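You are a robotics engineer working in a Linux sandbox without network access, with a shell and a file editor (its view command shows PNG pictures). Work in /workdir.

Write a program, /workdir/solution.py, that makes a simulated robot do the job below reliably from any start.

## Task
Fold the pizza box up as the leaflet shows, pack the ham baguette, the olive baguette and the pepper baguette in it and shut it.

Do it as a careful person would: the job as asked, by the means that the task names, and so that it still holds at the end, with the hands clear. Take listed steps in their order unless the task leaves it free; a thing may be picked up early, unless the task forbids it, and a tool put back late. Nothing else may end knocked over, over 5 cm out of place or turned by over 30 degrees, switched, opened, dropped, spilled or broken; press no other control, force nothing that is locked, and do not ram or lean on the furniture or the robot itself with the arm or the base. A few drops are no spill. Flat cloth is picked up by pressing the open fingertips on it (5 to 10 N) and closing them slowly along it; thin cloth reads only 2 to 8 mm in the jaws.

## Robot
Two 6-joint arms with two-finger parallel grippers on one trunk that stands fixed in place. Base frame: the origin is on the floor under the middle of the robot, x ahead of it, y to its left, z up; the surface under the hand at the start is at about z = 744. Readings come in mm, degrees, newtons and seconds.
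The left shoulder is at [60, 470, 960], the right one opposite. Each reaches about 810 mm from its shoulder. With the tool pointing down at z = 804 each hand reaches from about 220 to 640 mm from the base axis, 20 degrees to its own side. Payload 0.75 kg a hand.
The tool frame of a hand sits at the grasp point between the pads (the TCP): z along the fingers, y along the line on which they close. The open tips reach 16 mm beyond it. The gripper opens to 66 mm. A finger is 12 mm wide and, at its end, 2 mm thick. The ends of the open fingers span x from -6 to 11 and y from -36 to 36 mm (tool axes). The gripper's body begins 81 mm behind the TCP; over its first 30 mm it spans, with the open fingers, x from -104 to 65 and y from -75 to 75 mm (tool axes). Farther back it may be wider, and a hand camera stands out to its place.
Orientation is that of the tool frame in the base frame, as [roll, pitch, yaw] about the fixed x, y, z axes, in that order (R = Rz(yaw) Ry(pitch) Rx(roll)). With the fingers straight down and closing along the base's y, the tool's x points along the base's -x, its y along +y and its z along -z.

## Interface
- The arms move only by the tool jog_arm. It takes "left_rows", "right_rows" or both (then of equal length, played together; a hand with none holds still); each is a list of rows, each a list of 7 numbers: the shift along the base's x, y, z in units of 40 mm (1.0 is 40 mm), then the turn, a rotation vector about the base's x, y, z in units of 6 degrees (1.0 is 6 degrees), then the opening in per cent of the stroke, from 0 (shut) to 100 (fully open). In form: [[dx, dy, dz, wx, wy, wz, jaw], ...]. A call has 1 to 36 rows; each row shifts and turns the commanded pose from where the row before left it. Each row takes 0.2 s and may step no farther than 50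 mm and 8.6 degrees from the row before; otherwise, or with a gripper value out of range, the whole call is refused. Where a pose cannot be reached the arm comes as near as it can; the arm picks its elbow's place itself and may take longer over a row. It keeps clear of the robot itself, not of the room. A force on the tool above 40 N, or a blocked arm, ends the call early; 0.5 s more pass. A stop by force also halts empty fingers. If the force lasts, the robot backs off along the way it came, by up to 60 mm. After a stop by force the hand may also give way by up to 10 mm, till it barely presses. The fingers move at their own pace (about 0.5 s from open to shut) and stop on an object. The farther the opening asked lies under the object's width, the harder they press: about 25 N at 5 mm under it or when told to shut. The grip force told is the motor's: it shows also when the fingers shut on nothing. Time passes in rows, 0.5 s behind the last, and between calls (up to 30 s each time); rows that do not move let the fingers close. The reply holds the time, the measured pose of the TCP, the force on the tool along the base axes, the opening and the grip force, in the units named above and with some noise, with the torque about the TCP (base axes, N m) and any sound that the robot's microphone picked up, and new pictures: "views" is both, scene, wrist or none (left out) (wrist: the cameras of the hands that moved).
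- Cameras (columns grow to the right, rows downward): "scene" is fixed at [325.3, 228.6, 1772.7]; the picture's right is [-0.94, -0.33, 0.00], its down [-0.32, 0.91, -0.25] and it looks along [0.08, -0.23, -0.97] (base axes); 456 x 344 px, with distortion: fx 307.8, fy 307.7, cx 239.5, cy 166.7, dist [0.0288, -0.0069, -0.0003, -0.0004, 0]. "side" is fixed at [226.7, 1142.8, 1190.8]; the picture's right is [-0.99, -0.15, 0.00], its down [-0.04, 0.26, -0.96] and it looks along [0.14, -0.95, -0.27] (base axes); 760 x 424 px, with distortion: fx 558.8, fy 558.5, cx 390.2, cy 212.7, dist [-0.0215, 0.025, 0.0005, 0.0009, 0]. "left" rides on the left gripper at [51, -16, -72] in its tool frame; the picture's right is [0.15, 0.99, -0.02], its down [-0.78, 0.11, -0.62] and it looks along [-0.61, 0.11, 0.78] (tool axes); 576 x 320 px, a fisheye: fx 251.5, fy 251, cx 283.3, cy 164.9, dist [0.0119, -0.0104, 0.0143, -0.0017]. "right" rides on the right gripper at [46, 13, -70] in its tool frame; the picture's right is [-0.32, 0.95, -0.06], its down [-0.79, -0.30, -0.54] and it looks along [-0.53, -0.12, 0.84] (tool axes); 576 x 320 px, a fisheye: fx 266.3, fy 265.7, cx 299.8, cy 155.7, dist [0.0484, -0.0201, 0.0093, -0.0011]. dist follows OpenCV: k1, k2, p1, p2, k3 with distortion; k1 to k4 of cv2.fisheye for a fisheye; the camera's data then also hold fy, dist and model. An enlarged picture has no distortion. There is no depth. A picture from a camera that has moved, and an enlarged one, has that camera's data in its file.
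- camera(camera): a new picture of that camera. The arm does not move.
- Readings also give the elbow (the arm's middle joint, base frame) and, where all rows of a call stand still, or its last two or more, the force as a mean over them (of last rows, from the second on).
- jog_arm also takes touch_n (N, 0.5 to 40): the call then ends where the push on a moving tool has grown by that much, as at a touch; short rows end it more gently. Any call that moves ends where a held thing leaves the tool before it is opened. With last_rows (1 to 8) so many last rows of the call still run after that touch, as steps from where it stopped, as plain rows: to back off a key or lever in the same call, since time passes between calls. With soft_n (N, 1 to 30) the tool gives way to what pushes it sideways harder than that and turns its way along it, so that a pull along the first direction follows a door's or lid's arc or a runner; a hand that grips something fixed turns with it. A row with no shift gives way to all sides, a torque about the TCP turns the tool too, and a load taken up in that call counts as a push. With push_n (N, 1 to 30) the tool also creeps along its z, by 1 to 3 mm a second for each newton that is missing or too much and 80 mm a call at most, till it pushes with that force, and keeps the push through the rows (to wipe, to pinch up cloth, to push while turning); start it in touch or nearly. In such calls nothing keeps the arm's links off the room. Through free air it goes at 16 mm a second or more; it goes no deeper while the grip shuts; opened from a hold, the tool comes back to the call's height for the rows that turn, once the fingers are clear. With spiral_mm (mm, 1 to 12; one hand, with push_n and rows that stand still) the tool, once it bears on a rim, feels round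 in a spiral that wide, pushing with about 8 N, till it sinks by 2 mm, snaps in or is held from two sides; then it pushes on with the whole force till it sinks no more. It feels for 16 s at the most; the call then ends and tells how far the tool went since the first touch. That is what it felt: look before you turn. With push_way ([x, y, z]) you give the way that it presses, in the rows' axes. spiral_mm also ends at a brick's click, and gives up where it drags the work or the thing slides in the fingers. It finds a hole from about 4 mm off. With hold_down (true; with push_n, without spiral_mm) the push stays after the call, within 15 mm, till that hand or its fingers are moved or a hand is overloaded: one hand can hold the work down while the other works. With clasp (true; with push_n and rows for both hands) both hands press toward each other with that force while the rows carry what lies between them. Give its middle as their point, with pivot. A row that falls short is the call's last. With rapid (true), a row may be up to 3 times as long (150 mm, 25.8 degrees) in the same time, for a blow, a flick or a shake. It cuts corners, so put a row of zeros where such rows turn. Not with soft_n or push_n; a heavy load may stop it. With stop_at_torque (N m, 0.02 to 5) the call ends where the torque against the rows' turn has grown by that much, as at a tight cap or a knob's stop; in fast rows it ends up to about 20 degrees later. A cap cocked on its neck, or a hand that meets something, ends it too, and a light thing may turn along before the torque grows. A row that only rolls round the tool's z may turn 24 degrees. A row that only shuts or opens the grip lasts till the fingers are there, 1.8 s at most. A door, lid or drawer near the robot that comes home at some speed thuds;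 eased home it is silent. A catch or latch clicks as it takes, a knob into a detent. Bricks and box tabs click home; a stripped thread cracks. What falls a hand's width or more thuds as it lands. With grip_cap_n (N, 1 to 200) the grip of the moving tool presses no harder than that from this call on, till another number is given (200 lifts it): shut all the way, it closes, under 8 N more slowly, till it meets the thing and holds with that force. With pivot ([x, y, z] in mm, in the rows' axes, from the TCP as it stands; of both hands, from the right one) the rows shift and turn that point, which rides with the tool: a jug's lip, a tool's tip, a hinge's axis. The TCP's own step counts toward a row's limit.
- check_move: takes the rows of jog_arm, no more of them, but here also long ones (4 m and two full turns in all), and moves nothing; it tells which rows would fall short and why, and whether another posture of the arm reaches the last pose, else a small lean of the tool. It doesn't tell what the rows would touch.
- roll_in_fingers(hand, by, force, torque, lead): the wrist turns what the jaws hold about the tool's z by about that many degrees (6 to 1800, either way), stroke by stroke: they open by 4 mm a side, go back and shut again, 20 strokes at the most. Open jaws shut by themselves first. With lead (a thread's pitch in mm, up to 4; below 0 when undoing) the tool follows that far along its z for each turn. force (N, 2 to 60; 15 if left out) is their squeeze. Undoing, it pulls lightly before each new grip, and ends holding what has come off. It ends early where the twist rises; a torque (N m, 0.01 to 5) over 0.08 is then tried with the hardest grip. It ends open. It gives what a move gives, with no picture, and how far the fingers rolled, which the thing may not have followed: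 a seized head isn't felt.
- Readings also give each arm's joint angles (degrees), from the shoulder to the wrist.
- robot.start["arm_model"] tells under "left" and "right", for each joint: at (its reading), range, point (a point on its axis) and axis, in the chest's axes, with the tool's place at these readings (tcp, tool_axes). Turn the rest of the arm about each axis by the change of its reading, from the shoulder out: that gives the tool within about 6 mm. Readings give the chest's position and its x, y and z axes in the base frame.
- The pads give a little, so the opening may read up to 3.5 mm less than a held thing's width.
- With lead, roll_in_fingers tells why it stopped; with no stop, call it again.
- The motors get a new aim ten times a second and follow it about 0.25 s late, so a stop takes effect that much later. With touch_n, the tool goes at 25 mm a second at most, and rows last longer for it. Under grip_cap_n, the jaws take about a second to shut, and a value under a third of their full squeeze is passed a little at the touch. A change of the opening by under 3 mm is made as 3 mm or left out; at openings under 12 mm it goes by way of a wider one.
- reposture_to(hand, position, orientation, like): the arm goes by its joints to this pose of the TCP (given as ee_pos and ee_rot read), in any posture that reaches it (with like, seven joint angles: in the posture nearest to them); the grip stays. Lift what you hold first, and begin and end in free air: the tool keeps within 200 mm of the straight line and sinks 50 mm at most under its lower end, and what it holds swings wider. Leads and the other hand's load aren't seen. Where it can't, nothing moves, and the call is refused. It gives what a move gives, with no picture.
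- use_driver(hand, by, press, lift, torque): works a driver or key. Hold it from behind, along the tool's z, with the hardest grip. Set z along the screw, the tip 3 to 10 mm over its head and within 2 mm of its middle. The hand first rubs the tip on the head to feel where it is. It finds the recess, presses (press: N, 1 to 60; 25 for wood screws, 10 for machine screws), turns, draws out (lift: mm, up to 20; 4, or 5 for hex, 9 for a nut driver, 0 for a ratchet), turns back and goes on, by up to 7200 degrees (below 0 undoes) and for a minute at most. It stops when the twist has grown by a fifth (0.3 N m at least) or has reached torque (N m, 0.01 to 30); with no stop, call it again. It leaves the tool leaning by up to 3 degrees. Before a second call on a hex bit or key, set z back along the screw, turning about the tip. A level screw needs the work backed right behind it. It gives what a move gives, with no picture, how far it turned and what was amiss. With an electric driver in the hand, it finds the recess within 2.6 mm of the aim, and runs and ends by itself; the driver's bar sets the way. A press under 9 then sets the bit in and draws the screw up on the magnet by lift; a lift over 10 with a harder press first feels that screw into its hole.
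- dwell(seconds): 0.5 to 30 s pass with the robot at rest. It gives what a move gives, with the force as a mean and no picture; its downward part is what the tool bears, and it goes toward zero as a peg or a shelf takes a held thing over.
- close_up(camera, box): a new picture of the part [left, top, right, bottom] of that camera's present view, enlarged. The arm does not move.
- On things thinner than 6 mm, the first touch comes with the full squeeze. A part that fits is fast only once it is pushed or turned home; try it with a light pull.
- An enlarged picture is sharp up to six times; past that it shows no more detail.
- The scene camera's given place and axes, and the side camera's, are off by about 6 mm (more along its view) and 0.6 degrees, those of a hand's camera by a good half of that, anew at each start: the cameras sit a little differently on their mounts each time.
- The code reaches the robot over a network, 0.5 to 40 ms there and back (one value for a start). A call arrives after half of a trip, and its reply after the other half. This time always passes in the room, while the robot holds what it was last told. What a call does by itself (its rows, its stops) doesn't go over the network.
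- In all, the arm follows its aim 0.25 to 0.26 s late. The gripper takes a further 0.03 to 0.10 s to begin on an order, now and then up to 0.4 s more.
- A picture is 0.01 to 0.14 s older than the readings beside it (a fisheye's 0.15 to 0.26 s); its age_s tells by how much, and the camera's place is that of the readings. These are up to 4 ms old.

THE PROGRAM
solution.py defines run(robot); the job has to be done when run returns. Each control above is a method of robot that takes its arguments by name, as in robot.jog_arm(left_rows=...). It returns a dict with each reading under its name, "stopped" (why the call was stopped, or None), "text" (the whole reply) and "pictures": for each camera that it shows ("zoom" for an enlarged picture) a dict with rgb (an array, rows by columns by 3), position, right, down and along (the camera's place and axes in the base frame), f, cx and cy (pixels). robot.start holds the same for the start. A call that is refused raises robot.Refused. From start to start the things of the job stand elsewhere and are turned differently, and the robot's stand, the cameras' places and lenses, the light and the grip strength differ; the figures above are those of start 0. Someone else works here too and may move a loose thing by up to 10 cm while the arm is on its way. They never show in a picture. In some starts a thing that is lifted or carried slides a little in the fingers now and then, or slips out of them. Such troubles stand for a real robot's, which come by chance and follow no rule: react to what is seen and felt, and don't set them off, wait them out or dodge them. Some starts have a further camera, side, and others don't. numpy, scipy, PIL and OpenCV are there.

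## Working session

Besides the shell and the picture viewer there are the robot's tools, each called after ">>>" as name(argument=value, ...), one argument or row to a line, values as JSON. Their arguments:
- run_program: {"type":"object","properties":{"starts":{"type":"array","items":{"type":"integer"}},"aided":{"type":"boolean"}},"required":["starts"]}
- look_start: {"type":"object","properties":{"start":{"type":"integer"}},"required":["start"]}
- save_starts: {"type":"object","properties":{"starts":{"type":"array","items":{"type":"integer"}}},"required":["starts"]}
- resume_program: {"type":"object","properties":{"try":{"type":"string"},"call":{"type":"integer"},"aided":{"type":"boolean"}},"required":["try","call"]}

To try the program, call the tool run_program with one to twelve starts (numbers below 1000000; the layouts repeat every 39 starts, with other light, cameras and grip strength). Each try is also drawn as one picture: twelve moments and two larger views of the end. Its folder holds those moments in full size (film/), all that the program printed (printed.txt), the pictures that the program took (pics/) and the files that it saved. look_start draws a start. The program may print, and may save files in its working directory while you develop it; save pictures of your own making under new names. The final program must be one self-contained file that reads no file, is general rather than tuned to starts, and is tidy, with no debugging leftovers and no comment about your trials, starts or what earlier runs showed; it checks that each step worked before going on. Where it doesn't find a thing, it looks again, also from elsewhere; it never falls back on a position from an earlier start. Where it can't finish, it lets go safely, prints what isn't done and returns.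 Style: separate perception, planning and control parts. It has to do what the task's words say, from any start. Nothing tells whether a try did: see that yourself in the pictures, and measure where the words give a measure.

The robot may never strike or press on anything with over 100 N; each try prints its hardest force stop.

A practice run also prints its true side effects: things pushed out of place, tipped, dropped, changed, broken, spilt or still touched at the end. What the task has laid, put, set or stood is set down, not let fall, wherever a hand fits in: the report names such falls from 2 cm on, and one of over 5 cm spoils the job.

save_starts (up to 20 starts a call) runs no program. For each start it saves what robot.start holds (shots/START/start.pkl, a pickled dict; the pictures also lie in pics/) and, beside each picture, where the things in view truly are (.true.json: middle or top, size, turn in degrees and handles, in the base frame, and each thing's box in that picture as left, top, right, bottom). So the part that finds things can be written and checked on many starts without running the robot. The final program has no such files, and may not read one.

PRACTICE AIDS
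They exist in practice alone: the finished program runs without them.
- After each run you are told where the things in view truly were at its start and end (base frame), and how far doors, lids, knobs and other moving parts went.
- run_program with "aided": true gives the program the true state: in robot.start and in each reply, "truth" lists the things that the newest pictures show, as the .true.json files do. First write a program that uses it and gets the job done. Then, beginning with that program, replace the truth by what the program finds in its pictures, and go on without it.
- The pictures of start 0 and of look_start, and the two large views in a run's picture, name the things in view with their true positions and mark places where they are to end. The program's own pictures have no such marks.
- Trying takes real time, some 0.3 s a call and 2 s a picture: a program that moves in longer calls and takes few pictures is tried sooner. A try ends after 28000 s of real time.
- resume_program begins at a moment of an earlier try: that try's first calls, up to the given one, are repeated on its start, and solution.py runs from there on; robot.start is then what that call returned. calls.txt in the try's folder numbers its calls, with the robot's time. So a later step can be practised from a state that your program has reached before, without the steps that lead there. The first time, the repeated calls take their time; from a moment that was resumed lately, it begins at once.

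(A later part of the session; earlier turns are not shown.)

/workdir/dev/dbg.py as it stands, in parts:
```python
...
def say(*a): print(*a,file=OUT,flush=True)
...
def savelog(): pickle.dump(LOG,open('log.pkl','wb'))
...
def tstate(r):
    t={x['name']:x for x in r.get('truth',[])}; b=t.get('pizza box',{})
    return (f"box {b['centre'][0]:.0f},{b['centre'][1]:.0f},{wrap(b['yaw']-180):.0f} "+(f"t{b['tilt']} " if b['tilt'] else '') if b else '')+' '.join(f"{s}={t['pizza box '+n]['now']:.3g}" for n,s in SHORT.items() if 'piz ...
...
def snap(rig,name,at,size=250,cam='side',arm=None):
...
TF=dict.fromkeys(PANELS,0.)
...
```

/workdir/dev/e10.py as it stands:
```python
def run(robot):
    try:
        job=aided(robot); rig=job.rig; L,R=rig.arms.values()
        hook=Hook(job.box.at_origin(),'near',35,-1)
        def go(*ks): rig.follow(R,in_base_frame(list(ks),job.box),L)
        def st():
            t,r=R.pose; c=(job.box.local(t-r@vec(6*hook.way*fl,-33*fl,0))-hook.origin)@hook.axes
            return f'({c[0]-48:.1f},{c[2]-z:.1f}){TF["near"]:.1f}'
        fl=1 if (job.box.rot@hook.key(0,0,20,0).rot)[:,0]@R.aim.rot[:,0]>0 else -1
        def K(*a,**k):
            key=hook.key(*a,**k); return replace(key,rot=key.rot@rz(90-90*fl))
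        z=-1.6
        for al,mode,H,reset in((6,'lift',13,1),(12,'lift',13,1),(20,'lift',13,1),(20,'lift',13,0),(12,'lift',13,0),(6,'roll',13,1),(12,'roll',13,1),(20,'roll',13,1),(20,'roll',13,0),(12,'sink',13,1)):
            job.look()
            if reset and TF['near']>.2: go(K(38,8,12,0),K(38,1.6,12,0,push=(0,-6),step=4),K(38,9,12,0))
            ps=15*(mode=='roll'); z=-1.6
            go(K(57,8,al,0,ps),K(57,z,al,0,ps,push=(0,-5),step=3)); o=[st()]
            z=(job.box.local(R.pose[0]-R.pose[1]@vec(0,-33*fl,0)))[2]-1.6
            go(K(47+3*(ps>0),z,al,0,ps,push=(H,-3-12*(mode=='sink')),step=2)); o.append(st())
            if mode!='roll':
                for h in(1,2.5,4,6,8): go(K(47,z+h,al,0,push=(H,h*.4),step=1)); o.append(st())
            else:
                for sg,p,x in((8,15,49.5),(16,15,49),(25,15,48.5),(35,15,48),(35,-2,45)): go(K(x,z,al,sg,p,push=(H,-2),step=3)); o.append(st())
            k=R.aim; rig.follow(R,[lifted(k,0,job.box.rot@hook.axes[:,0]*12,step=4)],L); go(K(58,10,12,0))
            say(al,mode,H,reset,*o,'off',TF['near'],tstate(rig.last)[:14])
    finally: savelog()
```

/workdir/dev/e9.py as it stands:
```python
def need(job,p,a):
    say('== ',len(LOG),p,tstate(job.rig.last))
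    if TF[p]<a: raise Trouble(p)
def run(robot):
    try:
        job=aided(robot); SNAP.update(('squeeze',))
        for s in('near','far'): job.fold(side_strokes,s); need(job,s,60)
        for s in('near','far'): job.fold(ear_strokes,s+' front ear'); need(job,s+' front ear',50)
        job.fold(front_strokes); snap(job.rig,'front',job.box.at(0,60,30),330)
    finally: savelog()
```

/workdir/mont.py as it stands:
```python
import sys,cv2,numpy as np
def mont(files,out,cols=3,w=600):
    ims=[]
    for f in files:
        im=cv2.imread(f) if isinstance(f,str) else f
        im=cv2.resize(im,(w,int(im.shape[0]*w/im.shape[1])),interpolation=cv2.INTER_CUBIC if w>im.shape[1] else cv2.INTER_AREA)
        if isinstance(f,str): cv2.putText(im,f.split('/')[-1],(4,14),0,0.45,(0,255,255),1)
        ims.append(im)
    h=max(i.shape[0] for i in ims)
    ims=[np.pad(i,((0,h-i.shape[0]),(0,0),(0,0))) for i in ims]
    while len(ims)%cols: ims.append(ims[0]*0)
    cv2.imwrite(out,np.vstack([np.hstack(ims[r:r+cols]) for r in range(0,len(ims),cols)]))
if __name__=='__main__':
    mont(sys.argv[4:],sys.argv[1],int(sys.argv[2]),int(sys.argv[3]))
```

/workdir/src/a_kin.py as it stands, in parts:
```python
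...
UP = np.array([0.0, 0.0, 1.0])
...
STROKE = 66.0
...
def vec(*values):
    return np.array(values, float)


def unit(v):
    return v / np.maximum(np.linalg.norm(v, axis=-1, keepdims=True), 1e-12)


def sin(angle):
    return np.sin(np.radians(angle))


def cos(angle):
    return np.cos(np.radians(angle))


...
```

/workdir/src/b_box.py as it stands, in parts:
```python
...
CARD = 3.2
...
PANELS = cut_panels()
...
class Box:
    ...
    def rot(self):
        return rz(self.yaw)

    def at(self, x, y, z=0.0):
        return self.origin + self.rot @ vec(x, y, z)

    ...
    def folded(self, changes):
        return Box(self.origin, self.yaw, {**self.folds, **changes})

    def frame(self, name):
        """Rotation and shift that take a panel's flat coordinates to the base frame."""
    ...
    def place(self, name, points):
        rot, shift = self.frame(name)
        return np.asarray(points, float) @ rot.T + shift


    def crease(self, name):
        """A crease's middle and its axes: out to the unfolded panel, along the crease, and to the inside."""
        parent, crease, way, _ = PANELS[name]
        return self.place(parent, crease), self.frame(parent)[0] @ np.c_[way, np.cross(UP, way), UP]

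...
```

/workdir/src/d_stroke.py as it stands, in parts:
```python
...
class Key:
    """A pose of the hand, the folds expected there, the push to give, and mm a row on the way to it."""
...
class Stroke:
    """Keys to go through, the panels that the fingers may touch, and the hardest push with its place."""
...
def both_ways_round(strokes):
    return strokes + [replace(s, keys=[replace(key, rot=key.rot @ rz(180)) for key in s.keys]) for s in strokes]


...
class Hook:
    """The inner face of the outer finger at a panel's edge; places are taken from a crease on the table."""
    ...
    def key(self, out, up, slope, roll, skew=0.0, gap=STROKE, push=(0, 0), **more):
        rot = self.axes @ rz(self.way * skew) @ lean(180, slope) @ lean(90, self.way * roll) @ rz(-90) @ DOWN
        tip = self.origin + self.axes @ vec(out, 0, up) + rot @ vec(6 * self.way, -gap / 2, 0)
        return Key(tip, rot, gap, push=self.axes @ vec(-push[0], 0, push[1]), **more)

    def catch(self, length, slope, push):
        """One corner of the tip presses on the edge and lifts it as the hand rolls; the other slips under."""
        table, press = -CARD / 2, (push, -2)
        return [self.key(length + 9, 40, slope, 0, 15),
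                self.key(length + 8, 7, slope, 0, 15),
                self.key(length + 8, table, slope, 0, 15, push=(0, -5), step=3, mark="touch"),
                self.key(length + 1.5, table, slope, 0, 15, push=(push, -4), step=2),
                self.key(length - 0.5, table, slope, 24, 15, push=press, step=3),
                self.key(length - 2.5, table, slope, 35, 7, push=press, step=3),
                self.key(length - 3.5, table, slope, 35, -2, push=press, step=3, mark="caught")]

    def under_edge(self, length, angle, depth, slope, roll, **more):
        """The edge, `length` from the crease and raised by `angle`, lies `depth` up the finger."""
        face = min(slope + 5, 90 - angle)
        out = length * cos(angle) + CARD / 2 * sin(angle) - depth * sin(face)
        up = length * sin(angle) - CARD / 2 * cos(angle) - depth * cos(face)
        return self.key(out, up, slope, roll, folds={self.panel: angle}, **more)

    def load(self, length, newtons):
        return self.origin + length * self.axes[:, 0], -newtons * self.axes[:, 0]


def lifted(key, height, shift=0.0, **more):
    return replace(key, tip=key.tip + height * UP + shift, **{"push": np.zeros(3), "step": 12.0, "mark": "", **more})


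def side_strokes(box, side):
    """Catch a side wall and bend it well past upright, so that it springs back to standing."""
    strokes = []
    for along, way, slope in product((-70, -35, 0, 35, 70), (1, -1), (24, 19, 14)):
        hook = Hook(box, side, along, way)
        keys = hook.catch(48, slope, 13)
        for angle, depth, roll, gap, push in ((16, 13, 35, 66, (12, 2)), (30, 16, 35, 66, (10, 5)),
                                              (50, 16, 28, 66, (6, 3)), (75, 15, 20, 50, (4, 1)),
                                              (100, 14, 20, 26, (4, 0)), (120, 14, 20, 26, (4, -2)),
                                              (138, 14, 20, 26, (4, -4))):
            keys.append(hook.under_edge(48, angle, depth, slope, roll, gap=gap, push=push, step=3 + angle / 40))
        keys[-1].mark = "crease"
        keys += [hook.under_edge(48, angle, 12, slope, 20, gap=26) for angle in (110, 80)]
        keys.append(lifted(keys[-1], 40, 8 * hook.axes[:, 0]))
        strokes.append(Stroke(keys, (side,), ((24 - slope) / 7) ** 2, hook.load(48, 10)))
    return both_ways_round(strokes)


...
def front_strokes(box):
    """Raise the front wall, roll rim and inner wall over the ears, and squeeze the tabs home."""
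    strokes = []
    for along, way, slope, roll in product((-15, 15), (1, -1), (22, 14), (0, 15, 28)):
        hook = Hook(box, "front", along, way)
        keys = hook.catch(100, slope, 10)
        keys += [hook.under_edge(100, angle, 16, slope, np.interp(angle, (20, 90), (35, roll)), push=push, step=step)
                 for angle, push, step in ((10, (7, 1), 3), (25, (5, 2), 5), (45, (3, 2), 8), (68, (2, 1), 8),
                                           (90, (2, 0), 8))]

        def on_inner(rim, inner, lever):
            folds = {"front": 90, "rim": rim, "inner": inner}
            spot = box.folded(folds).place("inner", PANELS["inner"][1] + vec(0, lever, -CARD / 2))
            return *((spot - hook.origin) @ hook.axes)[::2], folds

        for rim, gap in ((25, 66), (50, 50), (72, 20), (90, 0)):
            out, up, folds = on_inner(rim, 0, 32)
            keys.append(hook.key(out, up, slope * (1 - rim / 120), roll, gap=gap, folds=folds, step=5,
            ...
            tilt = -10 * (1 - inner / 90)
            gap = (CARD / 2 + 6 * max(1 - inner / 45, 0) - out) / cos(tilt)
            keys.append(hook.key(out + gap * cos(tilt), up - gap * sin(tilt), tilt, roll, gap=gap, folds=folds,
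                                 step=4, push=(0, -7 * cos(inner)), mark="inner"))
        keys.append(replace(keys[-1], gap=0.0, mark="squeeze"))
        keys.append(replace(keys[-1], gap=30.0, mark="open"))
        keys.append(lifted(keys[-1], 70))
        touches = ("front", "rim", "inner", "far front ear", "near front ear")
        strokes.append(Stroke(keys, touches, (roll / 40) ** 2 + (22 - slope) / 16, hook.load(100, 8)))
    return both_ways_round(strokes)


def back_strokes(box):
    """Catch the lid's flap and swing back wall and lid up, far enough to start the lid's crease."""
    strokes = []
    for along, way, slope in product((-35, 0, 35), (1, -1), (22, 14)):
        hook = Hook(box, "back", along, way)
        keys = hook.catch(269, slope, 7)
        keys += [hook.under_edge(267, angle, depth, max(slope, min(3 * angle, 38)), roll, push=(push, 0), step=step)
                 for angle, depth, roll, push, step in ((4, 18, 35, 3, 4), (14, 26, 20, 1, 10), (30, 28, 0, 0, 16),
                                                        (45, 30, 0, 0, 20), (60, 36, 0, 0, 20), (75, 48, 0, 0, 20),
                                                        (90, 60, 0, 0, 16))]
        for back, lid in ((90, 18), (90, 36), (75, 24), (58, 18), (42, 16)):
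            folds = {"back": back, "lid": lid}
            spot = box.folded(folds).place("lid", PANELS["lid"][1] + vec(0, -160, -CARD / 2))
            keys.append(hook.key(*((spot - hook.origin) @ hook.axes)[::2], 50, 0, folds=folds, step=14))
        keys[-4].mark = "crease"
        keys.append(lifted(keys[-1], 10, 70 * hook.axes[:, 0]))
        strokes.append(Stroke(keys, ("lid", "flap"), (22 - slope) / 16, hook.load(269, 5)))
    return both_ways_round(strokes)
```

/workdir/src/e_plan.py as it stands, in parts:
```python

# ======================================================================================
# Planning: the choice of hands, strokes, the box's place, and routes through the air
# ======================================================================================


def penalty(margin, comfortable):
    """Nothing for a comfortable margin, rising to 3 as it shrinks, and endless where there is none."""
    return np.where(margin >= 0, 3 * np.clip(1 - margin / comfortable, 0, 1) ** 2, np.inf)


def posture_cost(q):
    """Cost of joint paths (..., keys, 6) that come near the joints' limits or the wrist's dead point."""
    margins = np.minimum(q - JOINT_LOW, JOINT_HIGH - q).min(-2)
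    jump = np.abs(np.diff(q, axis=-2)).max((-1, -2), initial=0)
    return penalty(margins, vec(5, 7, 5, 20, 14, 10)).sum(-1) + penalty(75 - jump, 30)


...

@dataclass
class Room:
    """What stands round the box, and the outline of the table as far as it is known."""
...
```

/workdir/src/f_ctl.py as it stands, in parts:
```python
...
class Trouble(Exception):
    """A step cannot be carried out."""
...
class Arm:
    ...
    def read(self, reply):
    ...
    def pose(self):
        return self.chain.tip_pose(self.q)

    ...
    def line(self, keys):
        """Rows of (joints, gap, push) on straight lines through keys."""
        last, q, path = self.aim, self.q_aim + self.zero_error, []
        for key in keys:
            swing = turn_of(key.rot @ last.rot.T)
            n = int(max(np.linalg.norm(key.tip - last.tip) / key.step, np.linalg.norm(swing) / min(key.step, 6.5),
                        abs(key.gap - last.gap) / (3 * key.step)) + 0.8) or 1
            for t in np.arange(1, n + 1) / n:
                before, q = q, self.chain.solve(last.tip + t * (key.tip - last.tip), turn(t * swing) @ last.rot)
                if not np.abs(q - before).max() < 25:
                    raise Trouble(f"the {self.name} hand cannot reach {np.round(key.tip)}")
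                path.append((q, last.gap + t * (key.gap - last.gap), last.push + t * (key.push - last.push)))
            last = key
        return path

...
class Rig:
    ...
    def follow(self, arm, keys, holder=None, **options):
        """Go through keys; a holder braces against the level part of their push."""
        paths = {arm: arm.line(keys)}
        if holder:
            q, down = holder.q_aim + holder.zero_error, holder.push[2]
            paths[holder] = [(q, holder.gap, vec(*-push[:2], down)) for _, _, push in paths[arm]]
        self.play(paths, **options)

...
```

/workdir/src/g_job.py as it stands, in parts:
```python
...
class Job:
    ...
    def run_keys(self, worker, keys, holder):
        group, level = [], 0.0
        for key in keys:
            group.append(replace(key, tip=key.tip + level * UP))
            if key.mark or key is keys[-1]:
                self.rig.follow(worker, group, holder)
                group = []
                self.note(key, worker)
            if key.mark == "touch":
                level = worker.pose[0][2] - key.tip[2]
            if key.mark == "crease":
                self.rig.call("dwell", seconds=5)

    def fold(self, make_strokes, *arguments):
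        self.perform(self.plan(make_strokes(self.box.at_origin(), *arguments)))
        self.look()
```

>>> resume_program(
  try="023_start12",
  call=11,
  aided=true,
)

```text
start 12: the program crashed; ended at 85 s after 52 calls; force stops 0; side effects: order box is still touched; order box right side is still touched; picture: runs/024_start12/film.png
truly, at the start (base frame, mm): pizza box middle [404.0, -52.0, 733.0], turned -177.0 degrees; ham baguette middle [377.0, 336.0, 745.0], turned 61.0 degrees; pizza box inside top [404.0, -53.0, 734.0], turned -177.0 degrees; olive baguette middle [536.0, 302.0, 745.0], turned -81.0 degrees; pepper baguette middle [449.0, 300.0, 745.0], turned -126.0 degrees; pizza box right side middle [289.0, -58.0, 733.0], turned to 0.0 degrees (shut 90.0, open 0.0); pizza box right front ear middle [281.0, 64.0, 733.0], turned to -0.0 degrees (shut 90.0, open 0.0); pizza box right back ear middle [296.0, -178.0, 733.0], turned to 0.0 degrees (shut 90.0, open 0.0); baking tray middle [466.0, 314.0, 737.0], turned 85.0 degrees; pizza box front wall middle [397.0, 69.0, 733.0], turned to -0.0 degrees (shut 90.0, open 0.0); pizza box back wall middle [411.0, -172.0, 733.0], turned to -0.0 degrees (shut 90.0, open 0.0); pizza box wall top middle [395.0, 96.0, 733.0], turned to -0.0 degrees (shut 90.0, open 0.0); pizza box inner wall middle [394.0, 123.0, 733.0], turned to 0.0 degrees (shut 90.0, open 0.0); pizza box left side middle [519.0, -45.0, 733.0], turned to 0.0 degrees (shut 90.0, open 0.0); pizza box right lid wing middle [313.0, -297.0, 733.0], turned to 0.0 degrees (shut 90.0, open 0.0); pizza box left front ear middle [512.0, 78.0, 733.0], turned to -0.0 degrees (shut 90.0, open 0.0)
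truly, at the end (base frame, mm): pizza box middle [428.0, -35.0, 733.0], turned -176.0 degrees; ham baguette middle [377.0, 336.0, 745.0], turned 61.0 degrees; pizza box inside top [428.0, -37.0, 734.0], turned -176.0 degrees; olive baguette middle [536.0, 302.0, 745.0], turned -81.0 degrees; pepper baguette middle [449.0, 300.0, 745.0], turned -126.0 degrees; pizza box right side middle [312.0, -43.0, 735.0], turned to 5.8 degrees (shut 90.0, open 0.0); pizza box right back ear middle [320.0, -162.0, 735.0], turned to 0.0 degrees (shut 90.0, open 0.0); pizza box left side middle [543.0, -28.0, 733.0], turned to 0.0 degrees (shut 90.0, open 0.0); pizza box front wall middle [420.0, 85.0, 733.0], turned to 0.0 degrees (shut 90.0, open 0.0); pizza box back wall middle [435.0, -156.0, 733.0], turned to 0.0 degrees (shut 90.0, open 0.0); pizza box wall top middle [418.0, 113.0, 733.0], turned to -0.0 degrees (shut 90.0, open 0.0); pizza box left front ear middle [535.0, 94.0, 733.0], turned to 0.0 degrees (shut 90.0, open 0.0); pizza box left back ear middle [551.0, -148.0, 733.0], turned to 0.0 degrees (shut 90.0, open 0.0); pizza box right front ear middle [305.0, 80.0, 735.0], turned to 0.0 degrees (shut 90.0, open 0.0); pizza box inner wall middle [416.0, 140.0, 733.0], turned to -0.0 degrees (shut 90.0, open 0.0); pizza box right lid wing middle [337.0, -281.0, 733.0], turned to 0.0 degrees (shut 90.0, open 0.0)
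truly, parts that move: pizza box right side turns from 90 (shut) to 0 (open) degrees: 0 at the start, 0 to 8.5 on the way, 5.8 at the end; pizza box right front ear turns from 90 (shut) to 0 (open) degrees: -0 at the start, -0 to -0 on the way, 0 at the end; pizza box right back ear turns from 90 (shut) to 0 (open) degrees: 0 at the start, 0 to 0 on the way, 0 at the end; pizza box front wall turns from 90 (shut) to 0 (open) degrees: -0 at the start, -0 to -0 on the way, 0 at the end; pizza box back wall turns from 90 (shut) to 0 (open) degrees: -0 at the start, -0 to -0 on the way, 0 at the end; pizza box wall top turns from 90 (shut) to 0 (open) degrees: -0 at the start, -0 to -0 on the way, -0 at the end; pizza box inner wall turns from 90 (shut) to 0 (open) degrees: 0 at the start, 0 to 0 on the way, -0 at the end; pizza box left side turns from 90 (shut) to 0 (open) degrees: 0 at the start, 0 to 0 on the way, 0 at the end
Traceback (most recent call last):
  File "solution.py", line 1075, in run
    for sg,p,x in((8,15,49.5),(16,15,49),(25,15,48.5),(35,15,48),(35,-2,45)): go(K(x,z,al,sg,p,push=(H,-2),step=3)); o.append(st())
                                                                              ~~^^^^^^^^^^^^^^^^^^^^^^^^^^^^^^^^^^^
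  File "solution.py", line 1057, in go
    def go(*ks): rig.follow(R,in_base_frame(list(ks),job.box),L)
                 ~~~~~~~~~~^^^^^^^^^^^^^^^^^^^^^^^^^^^^^^^^^^^^^
  File "solution.py", line 862, in follow
    paths = {arm: arm.line(keys)}
                  ~~~~~~~~^^^^^^
  File "solution.py", line 800, in line
    raise Trouble(f"the {self.name} hand cannot reach {np.round(key.tip)}")
<run_path>.Trouble: the right hand cannot reach [324. -81. 738.]
```

```bash
cd /workdir && sed -i 's/; \.\/py mont.py/; ls $D\/s_*png >\/dev\/null 2>\&1 \&\& .\/py mont.py/' last && ./last 2 600
```

```text
runs/024_start12
6 lift 13 1 (7.8,-0.2)0 (-1.7,0.2)0 (-1.7,0.7)0.6 (-1.9,1.6)1.6 (-2,1.9)2 (-2.1,3.7)4.3 (-2.2,6.0)7 off 0.2 box 427,-35,4 
12 lift 13 1 (7.5,0.3)0.2 (-1.7,-0.1)0.2 (-1.9,0.1)0.2 (-1.9,1.1)1.6 (-1.9,3.0)3.6 (-2,5.5)6.5 (-2.3,6.7)8.2 off 0.3 box 427,-35,4 
20 lift 13 1 (9.4,0.6)0.2 (-1.8,0.2)-0 (-1.8,0.5)0.2 (-1.7,1.2)1.1 (-1.6,2.3)2.2 (-1.7,2.6)2.5 (-2.1,4.4)5.1 off 0.4 box 428,-35,4 
20 lift 13 0 (8.8,0.7)0.4 (-1.7,-0.0)0.3 (-1.6,0.0)0.4 (-1.5,1.0)1.5 (-1.8,2.4)3.1 (-1.7,4.2)5.2 (-2,5.8)7.2 off 0.5 box 428,-35,4 
12 lift 13 0 (7.9,0.0)0.5 (-1.4,0.2)0.5 (-1.5,1.2)1.6 (-1.6,2.1)2.6 (-1.6,2.4)2.9 (-1.8,5.1)6.1 (-1.8,7.1)8.5 off 0.4 box 428,-35,4 
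    paths = {arm: arm.line(keys)}
                  ~~~~~~~~^^^^^^
  File "solution.py", line 800, in line
    raise Trouble(f"the {self.name} hand cannot reach {np.round(key.tip)}")
<run_path>.Trouble: the right hand cannot reach [324. -81. 738.]
```

```bash
cd /workdir && python3 - <<'E'
s=open('dev/e10.py').read()
i=s.index("        for al,mode,H,reset")
s=s[:i]+'''        for al,sg,ps,H,top in((8,0,5,13,8),(8,0,-5,13,8),(8,0,10,13,8),(8,-25,0,13,8),(8,0,0,7,11),(8,0,0,13,45),(14,0,0,18,45)):
            job.look(); z=-1.6; lo=12*sin(max(-sg,0))
            if TF['near']>5: break
            go(K(57,8+lo,al,sg,ps),K(57,z+lo,al,sg,ps,push=(0,-5),step=3)); o=[]
            go(K(46.5+.2*max(ps,0),z+lo,al,sg,ps,push=(H,-3),step=2)); o.append(st())
            for a in (4,8,11,14,17,20,24,30,37,45):
                if a>top: break
                T=min(.4*a,7)
                go(K(46.5*cos(a)+1.1*sin(a)+.2*max(ps,0),46.5*sin(a)+lo+z*cos(a),al,sg,ps,push=(H*cos(a)+T*sin(a),T*cos(a)-H*sin(a)),step=1)); o.append(st())
                if a>8 and TF['near']<2: break
            k=R.aim; rig.follow(R,[lifted(k,0,job.box.rot@hook.axes[:,0]*22,step=4)],L); go(K(58,10,12,0))
            say(al,sg,ps,H,*o,'off',TF['near'],tstate(rig.last)[:14])
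    finally: savelog()
'''
open('dev/e10.py','w').write(s)
E
RES=023:11 ./mk dev/e10.py && T=3 ./dry | cut -c1-150
```

```text
8 0 0 7 (-1.5,0.0)0.0 (-1.5,3.2)0.0 (-1.8,6.5)0.0 (-2.1,8.9)0.0 off 0.0 
8 0 0 13 (-1.5,0.0)0.0 (-1.5,3.2)0.0 (-1.8,6.5)0.0 (-2.1,8.9)0.0 off 0.0 
14 0 0 18 (-1.5,0.0)0.0 (-1.5,3.2)0.0 (-1.8,6.5)0.0 (-2.1,8.9)0.0 off 0.0 
```

>>> resume_program(
  try="023_start12",
  call=11,
  aided=true,
)

```text
start 12: the program ran to its end; ended at 103 s after 54 calls; force stops 0; side effects: order box is still touched; picture: runs/025_start12/film.png
truly, at the start (base frame, mm): pizza box middle [404.0, -52.0, 733.0], turned -177.0 degrees; ham baguette middle [377.0, 336.0, 745.0], turned 61.0 degrees; pizza box inside top [404.0, -53.0, 734.0], turned -177.0 degrees; olive baguette middle [536.0, 302.0, 745.0], turned -81.0 degrees; pepper baguette middle [449.0, 300.0, 745.0], turned -126.0 degrees; pizza box right side middle [289.0, -58.0, 733.0], turned to 0.0 degrees (shut 90.0, open 0.0); pizza box right front ear middle [281.0, 64.0, 733.0], turned to -0.0 degrees (shut 90.0, open 0.0); pizza box right back ear middle [296.0, -178.0, 733.0], turned to 0.0 degrees (shut 90.0, open 0.0); baking tray middle [466.0, 314.0, 737.0], turned 85.0 degrees; pizza box front wall middle [397.0, 69.0, 733.0], turned to -0.0 degrees (shut 90.0, open 0.0); pizza box back wall middle [411.0, -172.0, 733.0], turned to -0.0 degrees (shut 90.0, open 0.0); pizza box wall top middle [395.0, 96.0, 733.0], turned to -0.0 degrees (shut 90.0, open 0.0); pizza box inner wall middle [394.0, 123.0, 733.0], turned to 0.0 degrees (shut 90.0, open 0.0); pizza box left side middle [519.0, -45.0, 733.0], turned to 0.0 degrees (shut 90.0, open 0.0); pizza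 box right lid wing middle [313.0, -297.0, 733.0], turned to 0.0 degrees (shut 90.0, open 0.0); pizza box left front ear middle [512.0, 78.0, 733.0], turned to -0.0 degrees (shut 90.0, open 0.0)
truly, at the end (base frame, mm): pizza box middle [427.0, -36.0, 733.0], turned -176.0 degrees; ham baguette middle [377.0, 336.0, 745.0], turned 61.0 degrees; pizza box inside top [427.0, -37.0, 734.0], turned -176.0 degrees; olive baguette middle [536.0, 302.0, 745.0], turned -81.0 degrees; pepper baguette middle [449.0, 300.0, 745.0], turned -126.0 degrees; pizza box right side middle [312.0, -43.0, 736.0], turned to 7.2 degrees (shut 90.0, open 0.0); pizza box left side middle [542.0, -28.0, 733.0], turned to 0.0 degrees (shut 90.0, open 0.0); pizza box right back ear middle [320.0, -163.0, 736.0], turned to 0.0 degrees (shut 90.0, open 0.0); pizza box front wall middle [419.0, 85.0, 733.0], turned to 0.0 degrees (shut 90.0, open 0.0); pizza box back wall middle [435.0, -156.0, 733.0], turned to 0.0 degrees (shut 90.0, open 0.0); pizza box wall top middle [417.0, 112.0, 733.0], turned to -0.0 degrees (shut 90.0, open 0.0); pizza box left front ear middle [534.0, 94.0, 733.0], turned to -0.0 degrees (shut 90.0, open 0.0); pizza box right front ear middle [304.0, 79.0, 736.0], turned to 0.0 degrees (shut 90.0, open 0.0); pizza box left back ear middle [550.0, -148.0, 733.0], turned to 0.0 degrees (shut 90.0, open 0.0); pizza box inner wall middle [415.0, 139.0, 733.0], turned to -0.0 degrees (shut 90.0, open 0.0); pizza box right lid wing middle [337.0, -282.0, 733.0], turned to 0.0 degrees (shut 90.0, open 0.0)
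truly, parts that move: pizza box right side turns from 90 (shut) to 0 (open) degrees: 0 at the start, 0 to 25.8 on the way, 7.2 at the end; pizza box right front ear turns from 90 (shut) to 0 (open) degrees: -0 at the start, -0 to -0 on the way, 0 at the end; pizza box right back ear turns from 90 (shut) to 0 (open) degrees: 0 at the start, 0 to 0 on the way, 0 at the end; pizza box front wall turns from 90 (shut) to 0 (open) degrees: -0 at the start, -0 to -0 on the way, 0 at the end; pizza box back wall turns from 90 (shut) to 0 (open) degrees: -0 at the start, -0 to -0 on the way, 0 at the end; pizza box wall top turns from 90 (shut) to 0 (open) degrees: -0 at the start, -0 to -0 on the way, -0 at the end; pizza box inner wall turns from 90 (shut) to 0 (open) degrees: 0 at the start, 0 to 0 on the way, -0 at the end; pizza box left side turns from 90 (shut) to 0 (open) degrees: 0 at the start, 0 to 0 on the way, 0 at the end
```

```bash
cd /workdir && ./last 2 600
```

```text
runs/025_start12
8 0 5 13 (-1.1,0.0)0 (-1,2.0)2.4 (-1.4,5.6)6.6 off 0.5 box 427,-35,4 
8 0 -5 13 (-1.8,-0.2)0.4 (-1.8,1.4)2.1 (-1.9,4.7)6 off 0.5 box 427,-35,4 
8 0 10 13 (-0.3,0.0)0.4 (-0.4,1.9)2.5 (-0.5,5.2)6.4 off 0.6 box 427,-35,4 
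8 -25 0 13 (-1,4.3)0.7 (-1,7.4)4.3 (-1.4,10.6)8.3 off 0.4 box 427,-35,4 
8 0 0 7 (-1.3,0.0)0.4 (-1.5,2.1)2.8 (-1.8,5.6)6.3 (-10.1,15.4)0.2 off 0.2 box 427,-35,4 
8 0 0 13 (-1.5,0.2)0.2 (-1.4,2.2)2.6 (-1.7,4.6)5.5 (-1.9,6.6)7.9 (-2.3,9.7)11.5 (-16.1,22.0)0 off 0 box 427,-35,4 
14 0 0 18 (-1.8,0.2)-0 (-1.9,1.7)1.7 (-2.1,4.1)4.3 (-2.1,6.2)6.8 (-2.5,8.3)9.3 (-2.8,11.1)12.8 (-3.3,12.2)14.3 (-4.1,14.8)17.4 (-5.1,17.7)21 (-6.6,21.5)25.8 (-27.7,34.0)7.2 off 7.2 box 427,-36,4 
```

```bash
cd /workdir && python3 - <<'E'
s=open('dev/e10.py').read()
i=s.index("        for al,sg,ps,H,top")
s=s[:i]+'''        for al,ps,H,sp in((24,15,13,0),(12,12,18,2),(12,12,13,3),(18,12,18,2),(24,12,18,2),(8,12,18,3),(12,8,18,3),(12,18,18,3)):
            job.look(); z=-1.6
            if TF['near']>.7: go(K(38,8,12,0),K(38,1.6,12,0,push=(0,-6),step=4),K(38,9,12,0))
            go(K(57,8,al,0,ps),K(57,z,al,0,ps,push=(0,-5),step=3)); o=[st()]; P=(H,-2)
            x=46.5+6*sin(ps)
            ks=[K(x,z,al,0,ps,push=(H,-4),step=2),K(x-.6,z,al,11,ps,push=P,step=sp or 3),K(x-1.2,z,al,22,ps,push=P,step=sp or 3),K(45,z,al,22,0,push=P,step=sp or 3)]
            for g in([ks] if sp else [[k] for k in ks]): go(*g); o.append(st())
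            go(K(44.5,z+4,al,22,0,push=(H,3),step=1),K(44.5,z+4,al,22,0,push=(7,4),step=1)); o.append(st())
            k=R.aim; rig.follow(R,[lifted(k,0,job.box.rot@hook.axes[:,0]*12,step=4)],L); go(K(58,10,12,0))
            say(al,ps,H,sp,*o,'off',TF['near'],tstate(rig.last)[:14])
    finally: savelog()
'''
open('dev/e10.py','w').write(s)
E
RES=023:11 ./mk dev/e10.py && T=1 ./dry | cut -c1-150
```

```text
Trouble: the right hand cannot reach [310. -68. 750.]
```

>>> resume_program(
  try="023_start12",
  call=11,
  aided=true,
)

```text
start 12: the program crashed; ended at 35 s after 7 calls; force stops 0; side effects: order box is still touched; picture: runs/026_start12/film.png
truly, at the start (base frame, mm): pizza box middle [404.0, -52.0, 733.0], turned -177.0 degrees; ham baguette middle [377.0, 336.0, 745.0], turned 61.0 degrees; pizza box inside top [404.0, -53.0, 734.0], turned -177.0 degrees; olive baguette middle [536.0, 302.0, 745.0], turned -81.0 degrees; pepper baguette middle [449.0, 300.0, 745.0], turned -126.0 degrees; pizza box right side middle [289.0, -58.0, 733.0], turned to 0.0 degrees (shut 90.0, open 0.0); pizza box right front ear middle [281.0, 64.0, 733.0], turned to -0.0 degrees (shut 90.0, open 0.0); pizza box right back ear middle [296.0, -178.0, 733.0], turned to 0.0 degrees (shut 90.0, open 0.0); baking tray middle [466.0, 314.0, 737.0], turned 85.0 degrees; pizza box front wall middle [397.0, 69.0, 733.0], turned to -0.0 degrees (shut 90.0, open 0.0); pizza box back wall middle [411.0, -172.0, 733.0], turned to -0.0 degrees (shut 90.0, open 0.0); pizza box wall top middle [395.0, 96.0, 733.0], turned to -0.0 degrees (shut 90.0, open 0.0); pizza box inner wall middle [394.0, 123.0, 733.0], turned to 0.0 degrees (shut 90.0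, open 0.0); pizza box left side middle [519.0, -45.0, 733.0], turned to 0.0 degrees (shut 90.0, open 0.0); pizza box right lid wing middle [313.0, -297.0, 733.0], turned to 0.0 degrees (shut 90.0, open 0.0); pizza box left front ear middle [512.0, 78.0, 733.0], turned to -0.0 degrees (shut 90.0, open 0.0)
truly, at the end (base frame, mm): pizza box middle [427.0, -35.0, 733.0], turned -176.0 degrees; ham baguette middle [377.0, 336.0, 745.0], turned 61.0 degrees; pizza box inside top [427.0, -37.0, 734.0], turned -176.0 degrees; olive baguette middle [536.0, 302.0, 745.0], turned -81.0 degrees; pepper baguette middle [449.0, 300.0, 745.0], turned -126.0 degrees; pizza box right side middle [312.0, -42.0, 733.0], turned to 0.7 degrees (shut 90.0, open 0.0); pizza box left side middle [543.0, -28.0, 733.0], turned to 0.0 degrees (shut 90.0, open 0.0); pizza box right back ear middle [320.0, -162.0, 733.0], turned to 0.0 degrees (shut 90.0, open 0.0); pizza box front wall middle [420.0, 86.0, 733.0], turned to 0.0 degrees (shut 90.0, open 0.0); pizza box back wall middle [435.0, -156.0, 733.0], turned to 0.0 degrees (shut 90.0, open 0.0); pizza box wall top middle [418.0, 113.0, 733.0], turned to -0.0 degrees (shut 90.0, open 0.0); pizza box left front ear middle [535.0, 95.0, 733.0], turned to 0.0 degrees (shut 90.0, open 0.0); pizza box left back ear middle [550.0, -148.0, 733.0], turned to 0.0 degrees (shut 90.0, open 0.0); pizza box right front ear middle [304.0, 80.0, 733.0], turned to 0.0 degrees (shut 90.0, open 0.0); pizza box inner wall middle [416.0, 140.0, 733.0], turned to -0.0 degrees (shut 90.0, open 0.0); pizza box right lid wing middle [337.0, -281.0, 733.0], turned to 0.0 degrees (shut 90.0, open 0.0)
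truly, parts that move: pizza box right side turns from 90 (shut) to 0 (open) degrees: 0 at the start, 0 to 6.5 on the way, 0.7 at the end; pizza box right front ear turns from 90 (shut) to 0 (open) degrees: -0 at the start, -0 to -0 on the way, 0 at the end; pizza box right back ear turns from 90 (shut) to 0 (open) degrees: 0 at the start, 0 to 0 on the way, 0 at the end; pizza box front wall turns from 90 (shut) to 0 (open) degrees: -0 at the start, -0 to -0 on the way, 0 at the end; pizza box back wall turns from 90 (shut) to 0 (open) degrees: -0 at the start, -0 to -0 on the way, 0 at the end; pizza box wall top turns from 90 (shut) to 0 (open) degrees: -0 at the start, -0 to -0 on the way, -0 at the end; pizza box inner wall turns from 90 (shut) to 0 (open) degrees: 0 at the start, 0 to 0 on the way, -0 at the end; pizza box left side turns from 90 (shut) to 0 (open) degrees: 0 at the start, 0 to 0 on the way, 0 at the end
Traceback (most recent call last):
  File "solution.py", line 1073, in run
    k=R.aim; rig.follow(R,[lifted(k,0,job.box.rot@hook.axes[:,0]*12,step=4)],L); go(K(58,10,12,0))
                                                                                 ~~^^^^^^^^^^^^^^^
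  File "solution.py", line 1057, in go
    def go(*ks): rig.follow(R,in_base_frame(list(ks),job.box),L)
                 ~~~~~~~~~~^^^^^^^^^^^^^^^^^^^^^^^^^^^^^^^^^^^^^
  File "solution.py", line 862, in follow
    paths = {arm: arm.line(keys)}
                  ~~~~~~~~^^^^^^
  File "solution.py", line 800, in line
    raise Trouble(f"the {self.name} hand cannot reach {np.round(key.tip)}")
<run_path>.Trouble: the right hand cannot reach [312. -71. 750.]
```

```bash
cd /workdir && ./last 2 600
```

```text
runs/026_start12
    paths = {arm: arm.line(keys)}
                  ~~~~~~~~^^^^^^
  File "solution.py", line 800, in line
    raise Trouble(f"the {self.name} hand cannot reach {np.round(key.tip)}")
<run_path>.Trouble: the right hand cannot reach [312. -71. 750.]
```

```bash
cd /workdir && python3 - <<'E'
import pickle,numpy as np
np.set_printoptions(precision=1,suppress=True,linewidth=170)
L=pickle.load(open(f'/workdir/runs/026_start12/log.pkl','rb'))
for e in L[11:]:
    print(e['st']['right']['q'],e['st']['right']['pose'][0]-e['st']['right']['aim'][0],[t['now'] for t in e['truth'] if t['name']=='pizza box right side'])
E
```

```text
[ 67.9  38.1  98.2 -35.1  44.4  14.5] [-0.3 -0.1  0.6] [0.0]
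[ 66.8  38.8  96.7 -34.2  45.   12.1] [-0.1 -0.6  0.7] [-0.0]
[ 65.5  34.1 107.3 -45.3  29.4  22.3] [-0.  -0.3  1.3] [2.4]
[ 63.1  31.4 116.3 -76.6  15.6  51.8] [0.4 0.6 1.8] [4.6]
[ 59.3  31.2 117.  -92.2   5.7  50.6] [0.1 1.8 2. ] [4.7]
[ 59.2  31.  116.8 -85.1   5.3  43.7] [-0.3  1.8 -0.8] [6.5]
[ 60.6  30.  118.7 -92.7   6.4  52.7] [ 0.8 -0.7  0.1] [0.7]
```

```bash
cd /workdir && python3 - <<'E'
s=open('src/d_stroke.py').read()
i=s.index("    def catch(self"); j=s.index("    def under_edge")
s=s[:i]+'''    def catch(self, length, slope, push):
        """One corner of the tip presses on the edge and lifts it as the hand rolls; the other slips under."""
        table, press = -CARD / 2, (push, -2)
        return [self.key(length + 9, 40, slope, 0, 12),
                self.key(length + 9, 7, slope, 0, 12),
                self.key(length + 9, table, slope, 0, 12, push=(0, -5), step=3, mark="touch"),
                self.key(length + 1.5, table, slope, 0, 12, push=(push, -3), step=2, mark="touch"),
                self.key(length + 1.0, table, slope, ROLL / 2, 12, push=press, step=2),
                self.key(length + 0.3, table, slope, ROLL, 12, push=press, step=2, mark="rolled"),
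                self.key(length - 1.8, table, slope, ROLL, 0, push=press, step=2, mark="caught")]

'''+s[j:]
s=s.replace("@dataclass\nclass Key:","ROLL = 21.0\n\n\n@dataclass\nclass Key:").replace("# ======================================================================================\n\n\nROLL","# ======================================================================================\n\nROLL")
i=s.index("    for along, way, slope in product((-70"); j=s.index("    return both_ways_round(strokes)",i)
s=s[:i]+'''    for along, way, slope in product((-70, -35, 0, 35, 70), (1, -1), (16, 12, 8)):
        hook = Hook(box, side, along, way)
        keys = hook.catch(48, slope, 18)
        for angle, depth, gap, push in ((12, 4, 66, (17, 4.5)), (22, 4, 66, (17, 4.5)), (36, 5, 66, (16, 1)),
                                        (52, 8, 66, (9, 0)), (75, 14, 50, (5, 0)), (100, 14, 26, (4, 0)),
                                        (120, 14, 26, (4, -2)), (138, 14, 26, (4, -4))):
            keys.append(hook.under_edge(48, angle, depth, slope, ROLL, gap=gap, push=push, step=2 + angle / 35))
        keys[-1].mark = "crease"
        keys += [hook.under_edge(48, angle, 12, slope, ROLL, gap=26) for angle in (110, 80)]
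        keys.append(lifted(keys[-1], 40, 8 * hook.axes[:, 0]))
        strokes.append(Stroke(keys, (side,), (16 - slope) / 16, hook.load(48, 18)))
'''+s[j:]
s=s.replace('''product((-15, 15), (1, -1), (22, 14), (0, 15, 28)):
        hook = Hook(box, "front", along, way)
        keys = hook.catch(100, slope, 10)
        keys += [hook.under_edge(100, angle, 16, slope, np.interp(angle, (20, 90), (35, roll)), push=push, step=step)
                 for angle, push, step in ((10, (7, 1), 3), (25, (5, 2), 5), (45, (3, 2), 8), (68, (2, 1), 8),
                                           (90, (2, 0), 8))]
''','''product((-15, 15), (1, -1), (20, 14, 8), (0, 12, 24)):
        hook = Hook(box, "front", along, way)
        keys = hook.catch(100, slope, 13)
        for length, angle, depth, push in ((99.5, 10, 4, (10, 1.5)), (98, 25, 6, (8, 2)), (98, 45, 13, (4, 2)),
                                           (99, 68, 17, (2, 0)), (100, 90, 17, (2, 0))):
            keys.append(hook.under_edge(length, angle, depth, slope, np.interp(angle, (45, 90), (ROLL, roll)),
                                        push=push, step=3 + angle / 15))
''').replace("(roll / 40) ** 2 + (22 - slope) / 16, hook.load(100, 8)","(roll / 40) ** 2 + (20 - slope) / 20, hook.load(100, 13)")
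i=s.index("def back_strokes")
s=s[:i]+'''def on_flap(box, hook, back, lid, flap, pull=0.0, **more):
    """The jaws are shut on the lid's flap, from its edge."""
    folds = {"back": back, "lid": lid, "flap": flap}
    state = box.folded(folds)
    tip = state.place("flap", vec(hook.origin[0], PANELS["flap"][1][1] - 13, 0))
    rot = hook.key(0, 0, 90 - back - lid - flap, 0).rot
    return Key(tip, rot, 0.0, folds, -pull * state.frame("lid")[0][:, 1], **more)


def back_strokes(box):
    """Catch the lid's flap, grip it, and pull back wall and lid up, far enough to start the lid's crease."""
    strokes = []
    for along, way, slope in product((-35, 0, 35), (1, -1), (20, 12)):
        hook = Hook(box, "back", along, way)
        keys = hook.catch(269, slope, 11)
        for length, angle, depth, tilt, roll, push in ((269, 3, 4, 34, ROLL, 6), (268, 10, 12, 50, 12, 2),
                                                       (267, 24, 27, 60, 0, 0)):
            keys.append(hook.under_edge(length, angle, depth, tilt, roll, push=(push, 0), step=3 + angle / 3, mark="up"))
        keys.append(on_flap(box, hook, 14, 12, 3, step=5, mark="grip"))
        keys += [on_flap(box, hook, *folds, step=20, mark="pull")
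                 for folds in ((36, 6, 0, 6), (54, 3, 0, 5), (72, 2, 0, 3), (91, 2, 0, 2), (91, 22, 0), (91, 42, 0))]
        keys[-1].mark = "crease"
        keys += [on_flap(box, hook, *folds, step=24) for folds in ((80, 30, 0), (66, 24, 0), (52, 20, 0))]
        keys.append(replace(keys[-1], gap=STROKE, step=8, mark="open"))
        keys.append(lifted(keys[-1], 0, -50 * keys[-1].rot[:, 2]))
        strokes.append(Stroke(keys, ("lid", "flap"), (20 - slope) / 20, hook.load(269, 11)))
    return both_ways_round(strokes)
'''
open('src/d_stroke.py','w').write(s)
s=open('src/f_ctl.py').read()
s=s.replace('''                if not np.abs(q - before).max() < 25:
                    raise Trouble(f"the {self.name} hand cannot reach {np.round(key.tip)}")
                path.append((q, last.gap + t * (key.gap - last.gap), last.push + t * (key.push - last.push)))
''','''                jump = np.abs(q - before).max()
                if not jump < 50:
                    raise Trouble(f"the {self.name} hand cannot reach {np.round(key.tip)}")
                path += [(part, last.gap + t * (key.gap - last.gap), last.push + t * (key.push - last.push))
                         for part in np.linspace(before, q, int(jump / 12) + 2)[1:]]
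''')
open('src/f_ctl.py','w').write(s)
s=open('src/g_job.py').read()
s=s.replace("group, level = [], 0.0","group, shift = [], np.zeros(3)").replace("key.tip + level * UP","key.tip + shift")
s=s.replace('''                level = worker.pose[0][2] - key.tip[2]
''','''                way = unit(key.push * vec(1, 1, not key.push[:2].any()))
                shift += way * (way @ (worker.pose[0] - key.tip - shift))
''').replace("not key.push[:2].any()","np.hypot(*key.push[:2]) < 1")
open('src/g_job.py','w').write(s)
s=open('src/e_plan.py').read()
s=s.replace("penalty(75 - jump, 30)","penalty(60 - jump, 35)")
open('src/e_plan.py','w').write(s)
s=open('dev/e9.py').read()
s=s.replace("    finally","""        need(job,'inner',80); need(job,'front',80)
        for s in('near','far'): job.fold(ear_strokes,s+' back ear'); need(job,s+' back ear',50)
        job.fold(back_strokes); need(job,'back',0); snap(job.rig,'back',job.box.at(0,-100,100),500)
    finally""").replace("TF[p]<a","job.box.folds[p]<a")
open('dev/e9.py','w').write(s)
E
./mk dev/e9.py && T=40 ./dry | grep -v "^=="
```

```text
 plan near P=1 0.6s 0.7 [404. -52.] 3 left sc0.5 [-115.    1.] hold [50.  0.] [-0.   0.7]
 plan far P=1 0.0s None
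 plan far P=338 4.0s 3.1 [380.  -2.] 24 left sc0.0 [116.  71.] hold [-50.  66.] [0. 0.]
 plan far P=1 0.5s 1.3 [380.  -2.] 24 left sc0.0 [116.  71.] hold [-50.  66.] [0. 0.]
 plan near front ear P=1 0.5s 0.6 [380.  -2.] 24 left sc0.1 [-130.  126.] hold [ 25. -33.] [0.2 0.6]
 plan far front ear P=1 1.2s 0.2 [380.  -2.] 24 left sc0.1 [119. 126.] hold [-25.  33.] [0.2 0.1]
 plan front P=1 0.5s 1.0 [380.  -2.] 24 left sc0.6 [-14. 172.] hold [  0. -66.] [0.1 0.5]
 plan near back ear P=1 0.5s 0.7 [380.  -2.] 24 right sc0.4 [-116. -121.] hold [0. 0.] [-0.1 -0.2]
 plan far back ear P=1 0.3s 1.2 [380.  -2.] 24 right sc0.4 [ 125. -123.] hold [ 0. 33.] [-0.  -0.3]
 plan lid P=1 0.0s None
 plan lid P=584 0.8s 12.3 [344. -77.] 24 right sc0.0 [ -36. -343.] hold [25.  0.] [-0.  -0.5]
 plan lid P=1 0.2s None
 plan lid P=855 1.2s None
Traceback (most recent call last):
  File "/workdir/dev/dry.py", line 39, in <module>
    try: run(Fake()); print('dry ok',len(LOG),'calls',round(T[0]),'s')
  File "/workdir/solution.py", line 1077, in run
    job.fold(back_strokes); need(job,'back',0); snap(job.rig,'back',job.box.at(0,-100,100),500)
  File "/workdir/solution.py", line 972, in fold
    self.perform(self.plan(make_strokes(self.box.at_origin(), *arguments)))
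  File "/workdir/solution.py", line 946, in plan
    raise Trouble("the hands find no room for the next fold")
Trouble: the hands find no room for the next fold
```

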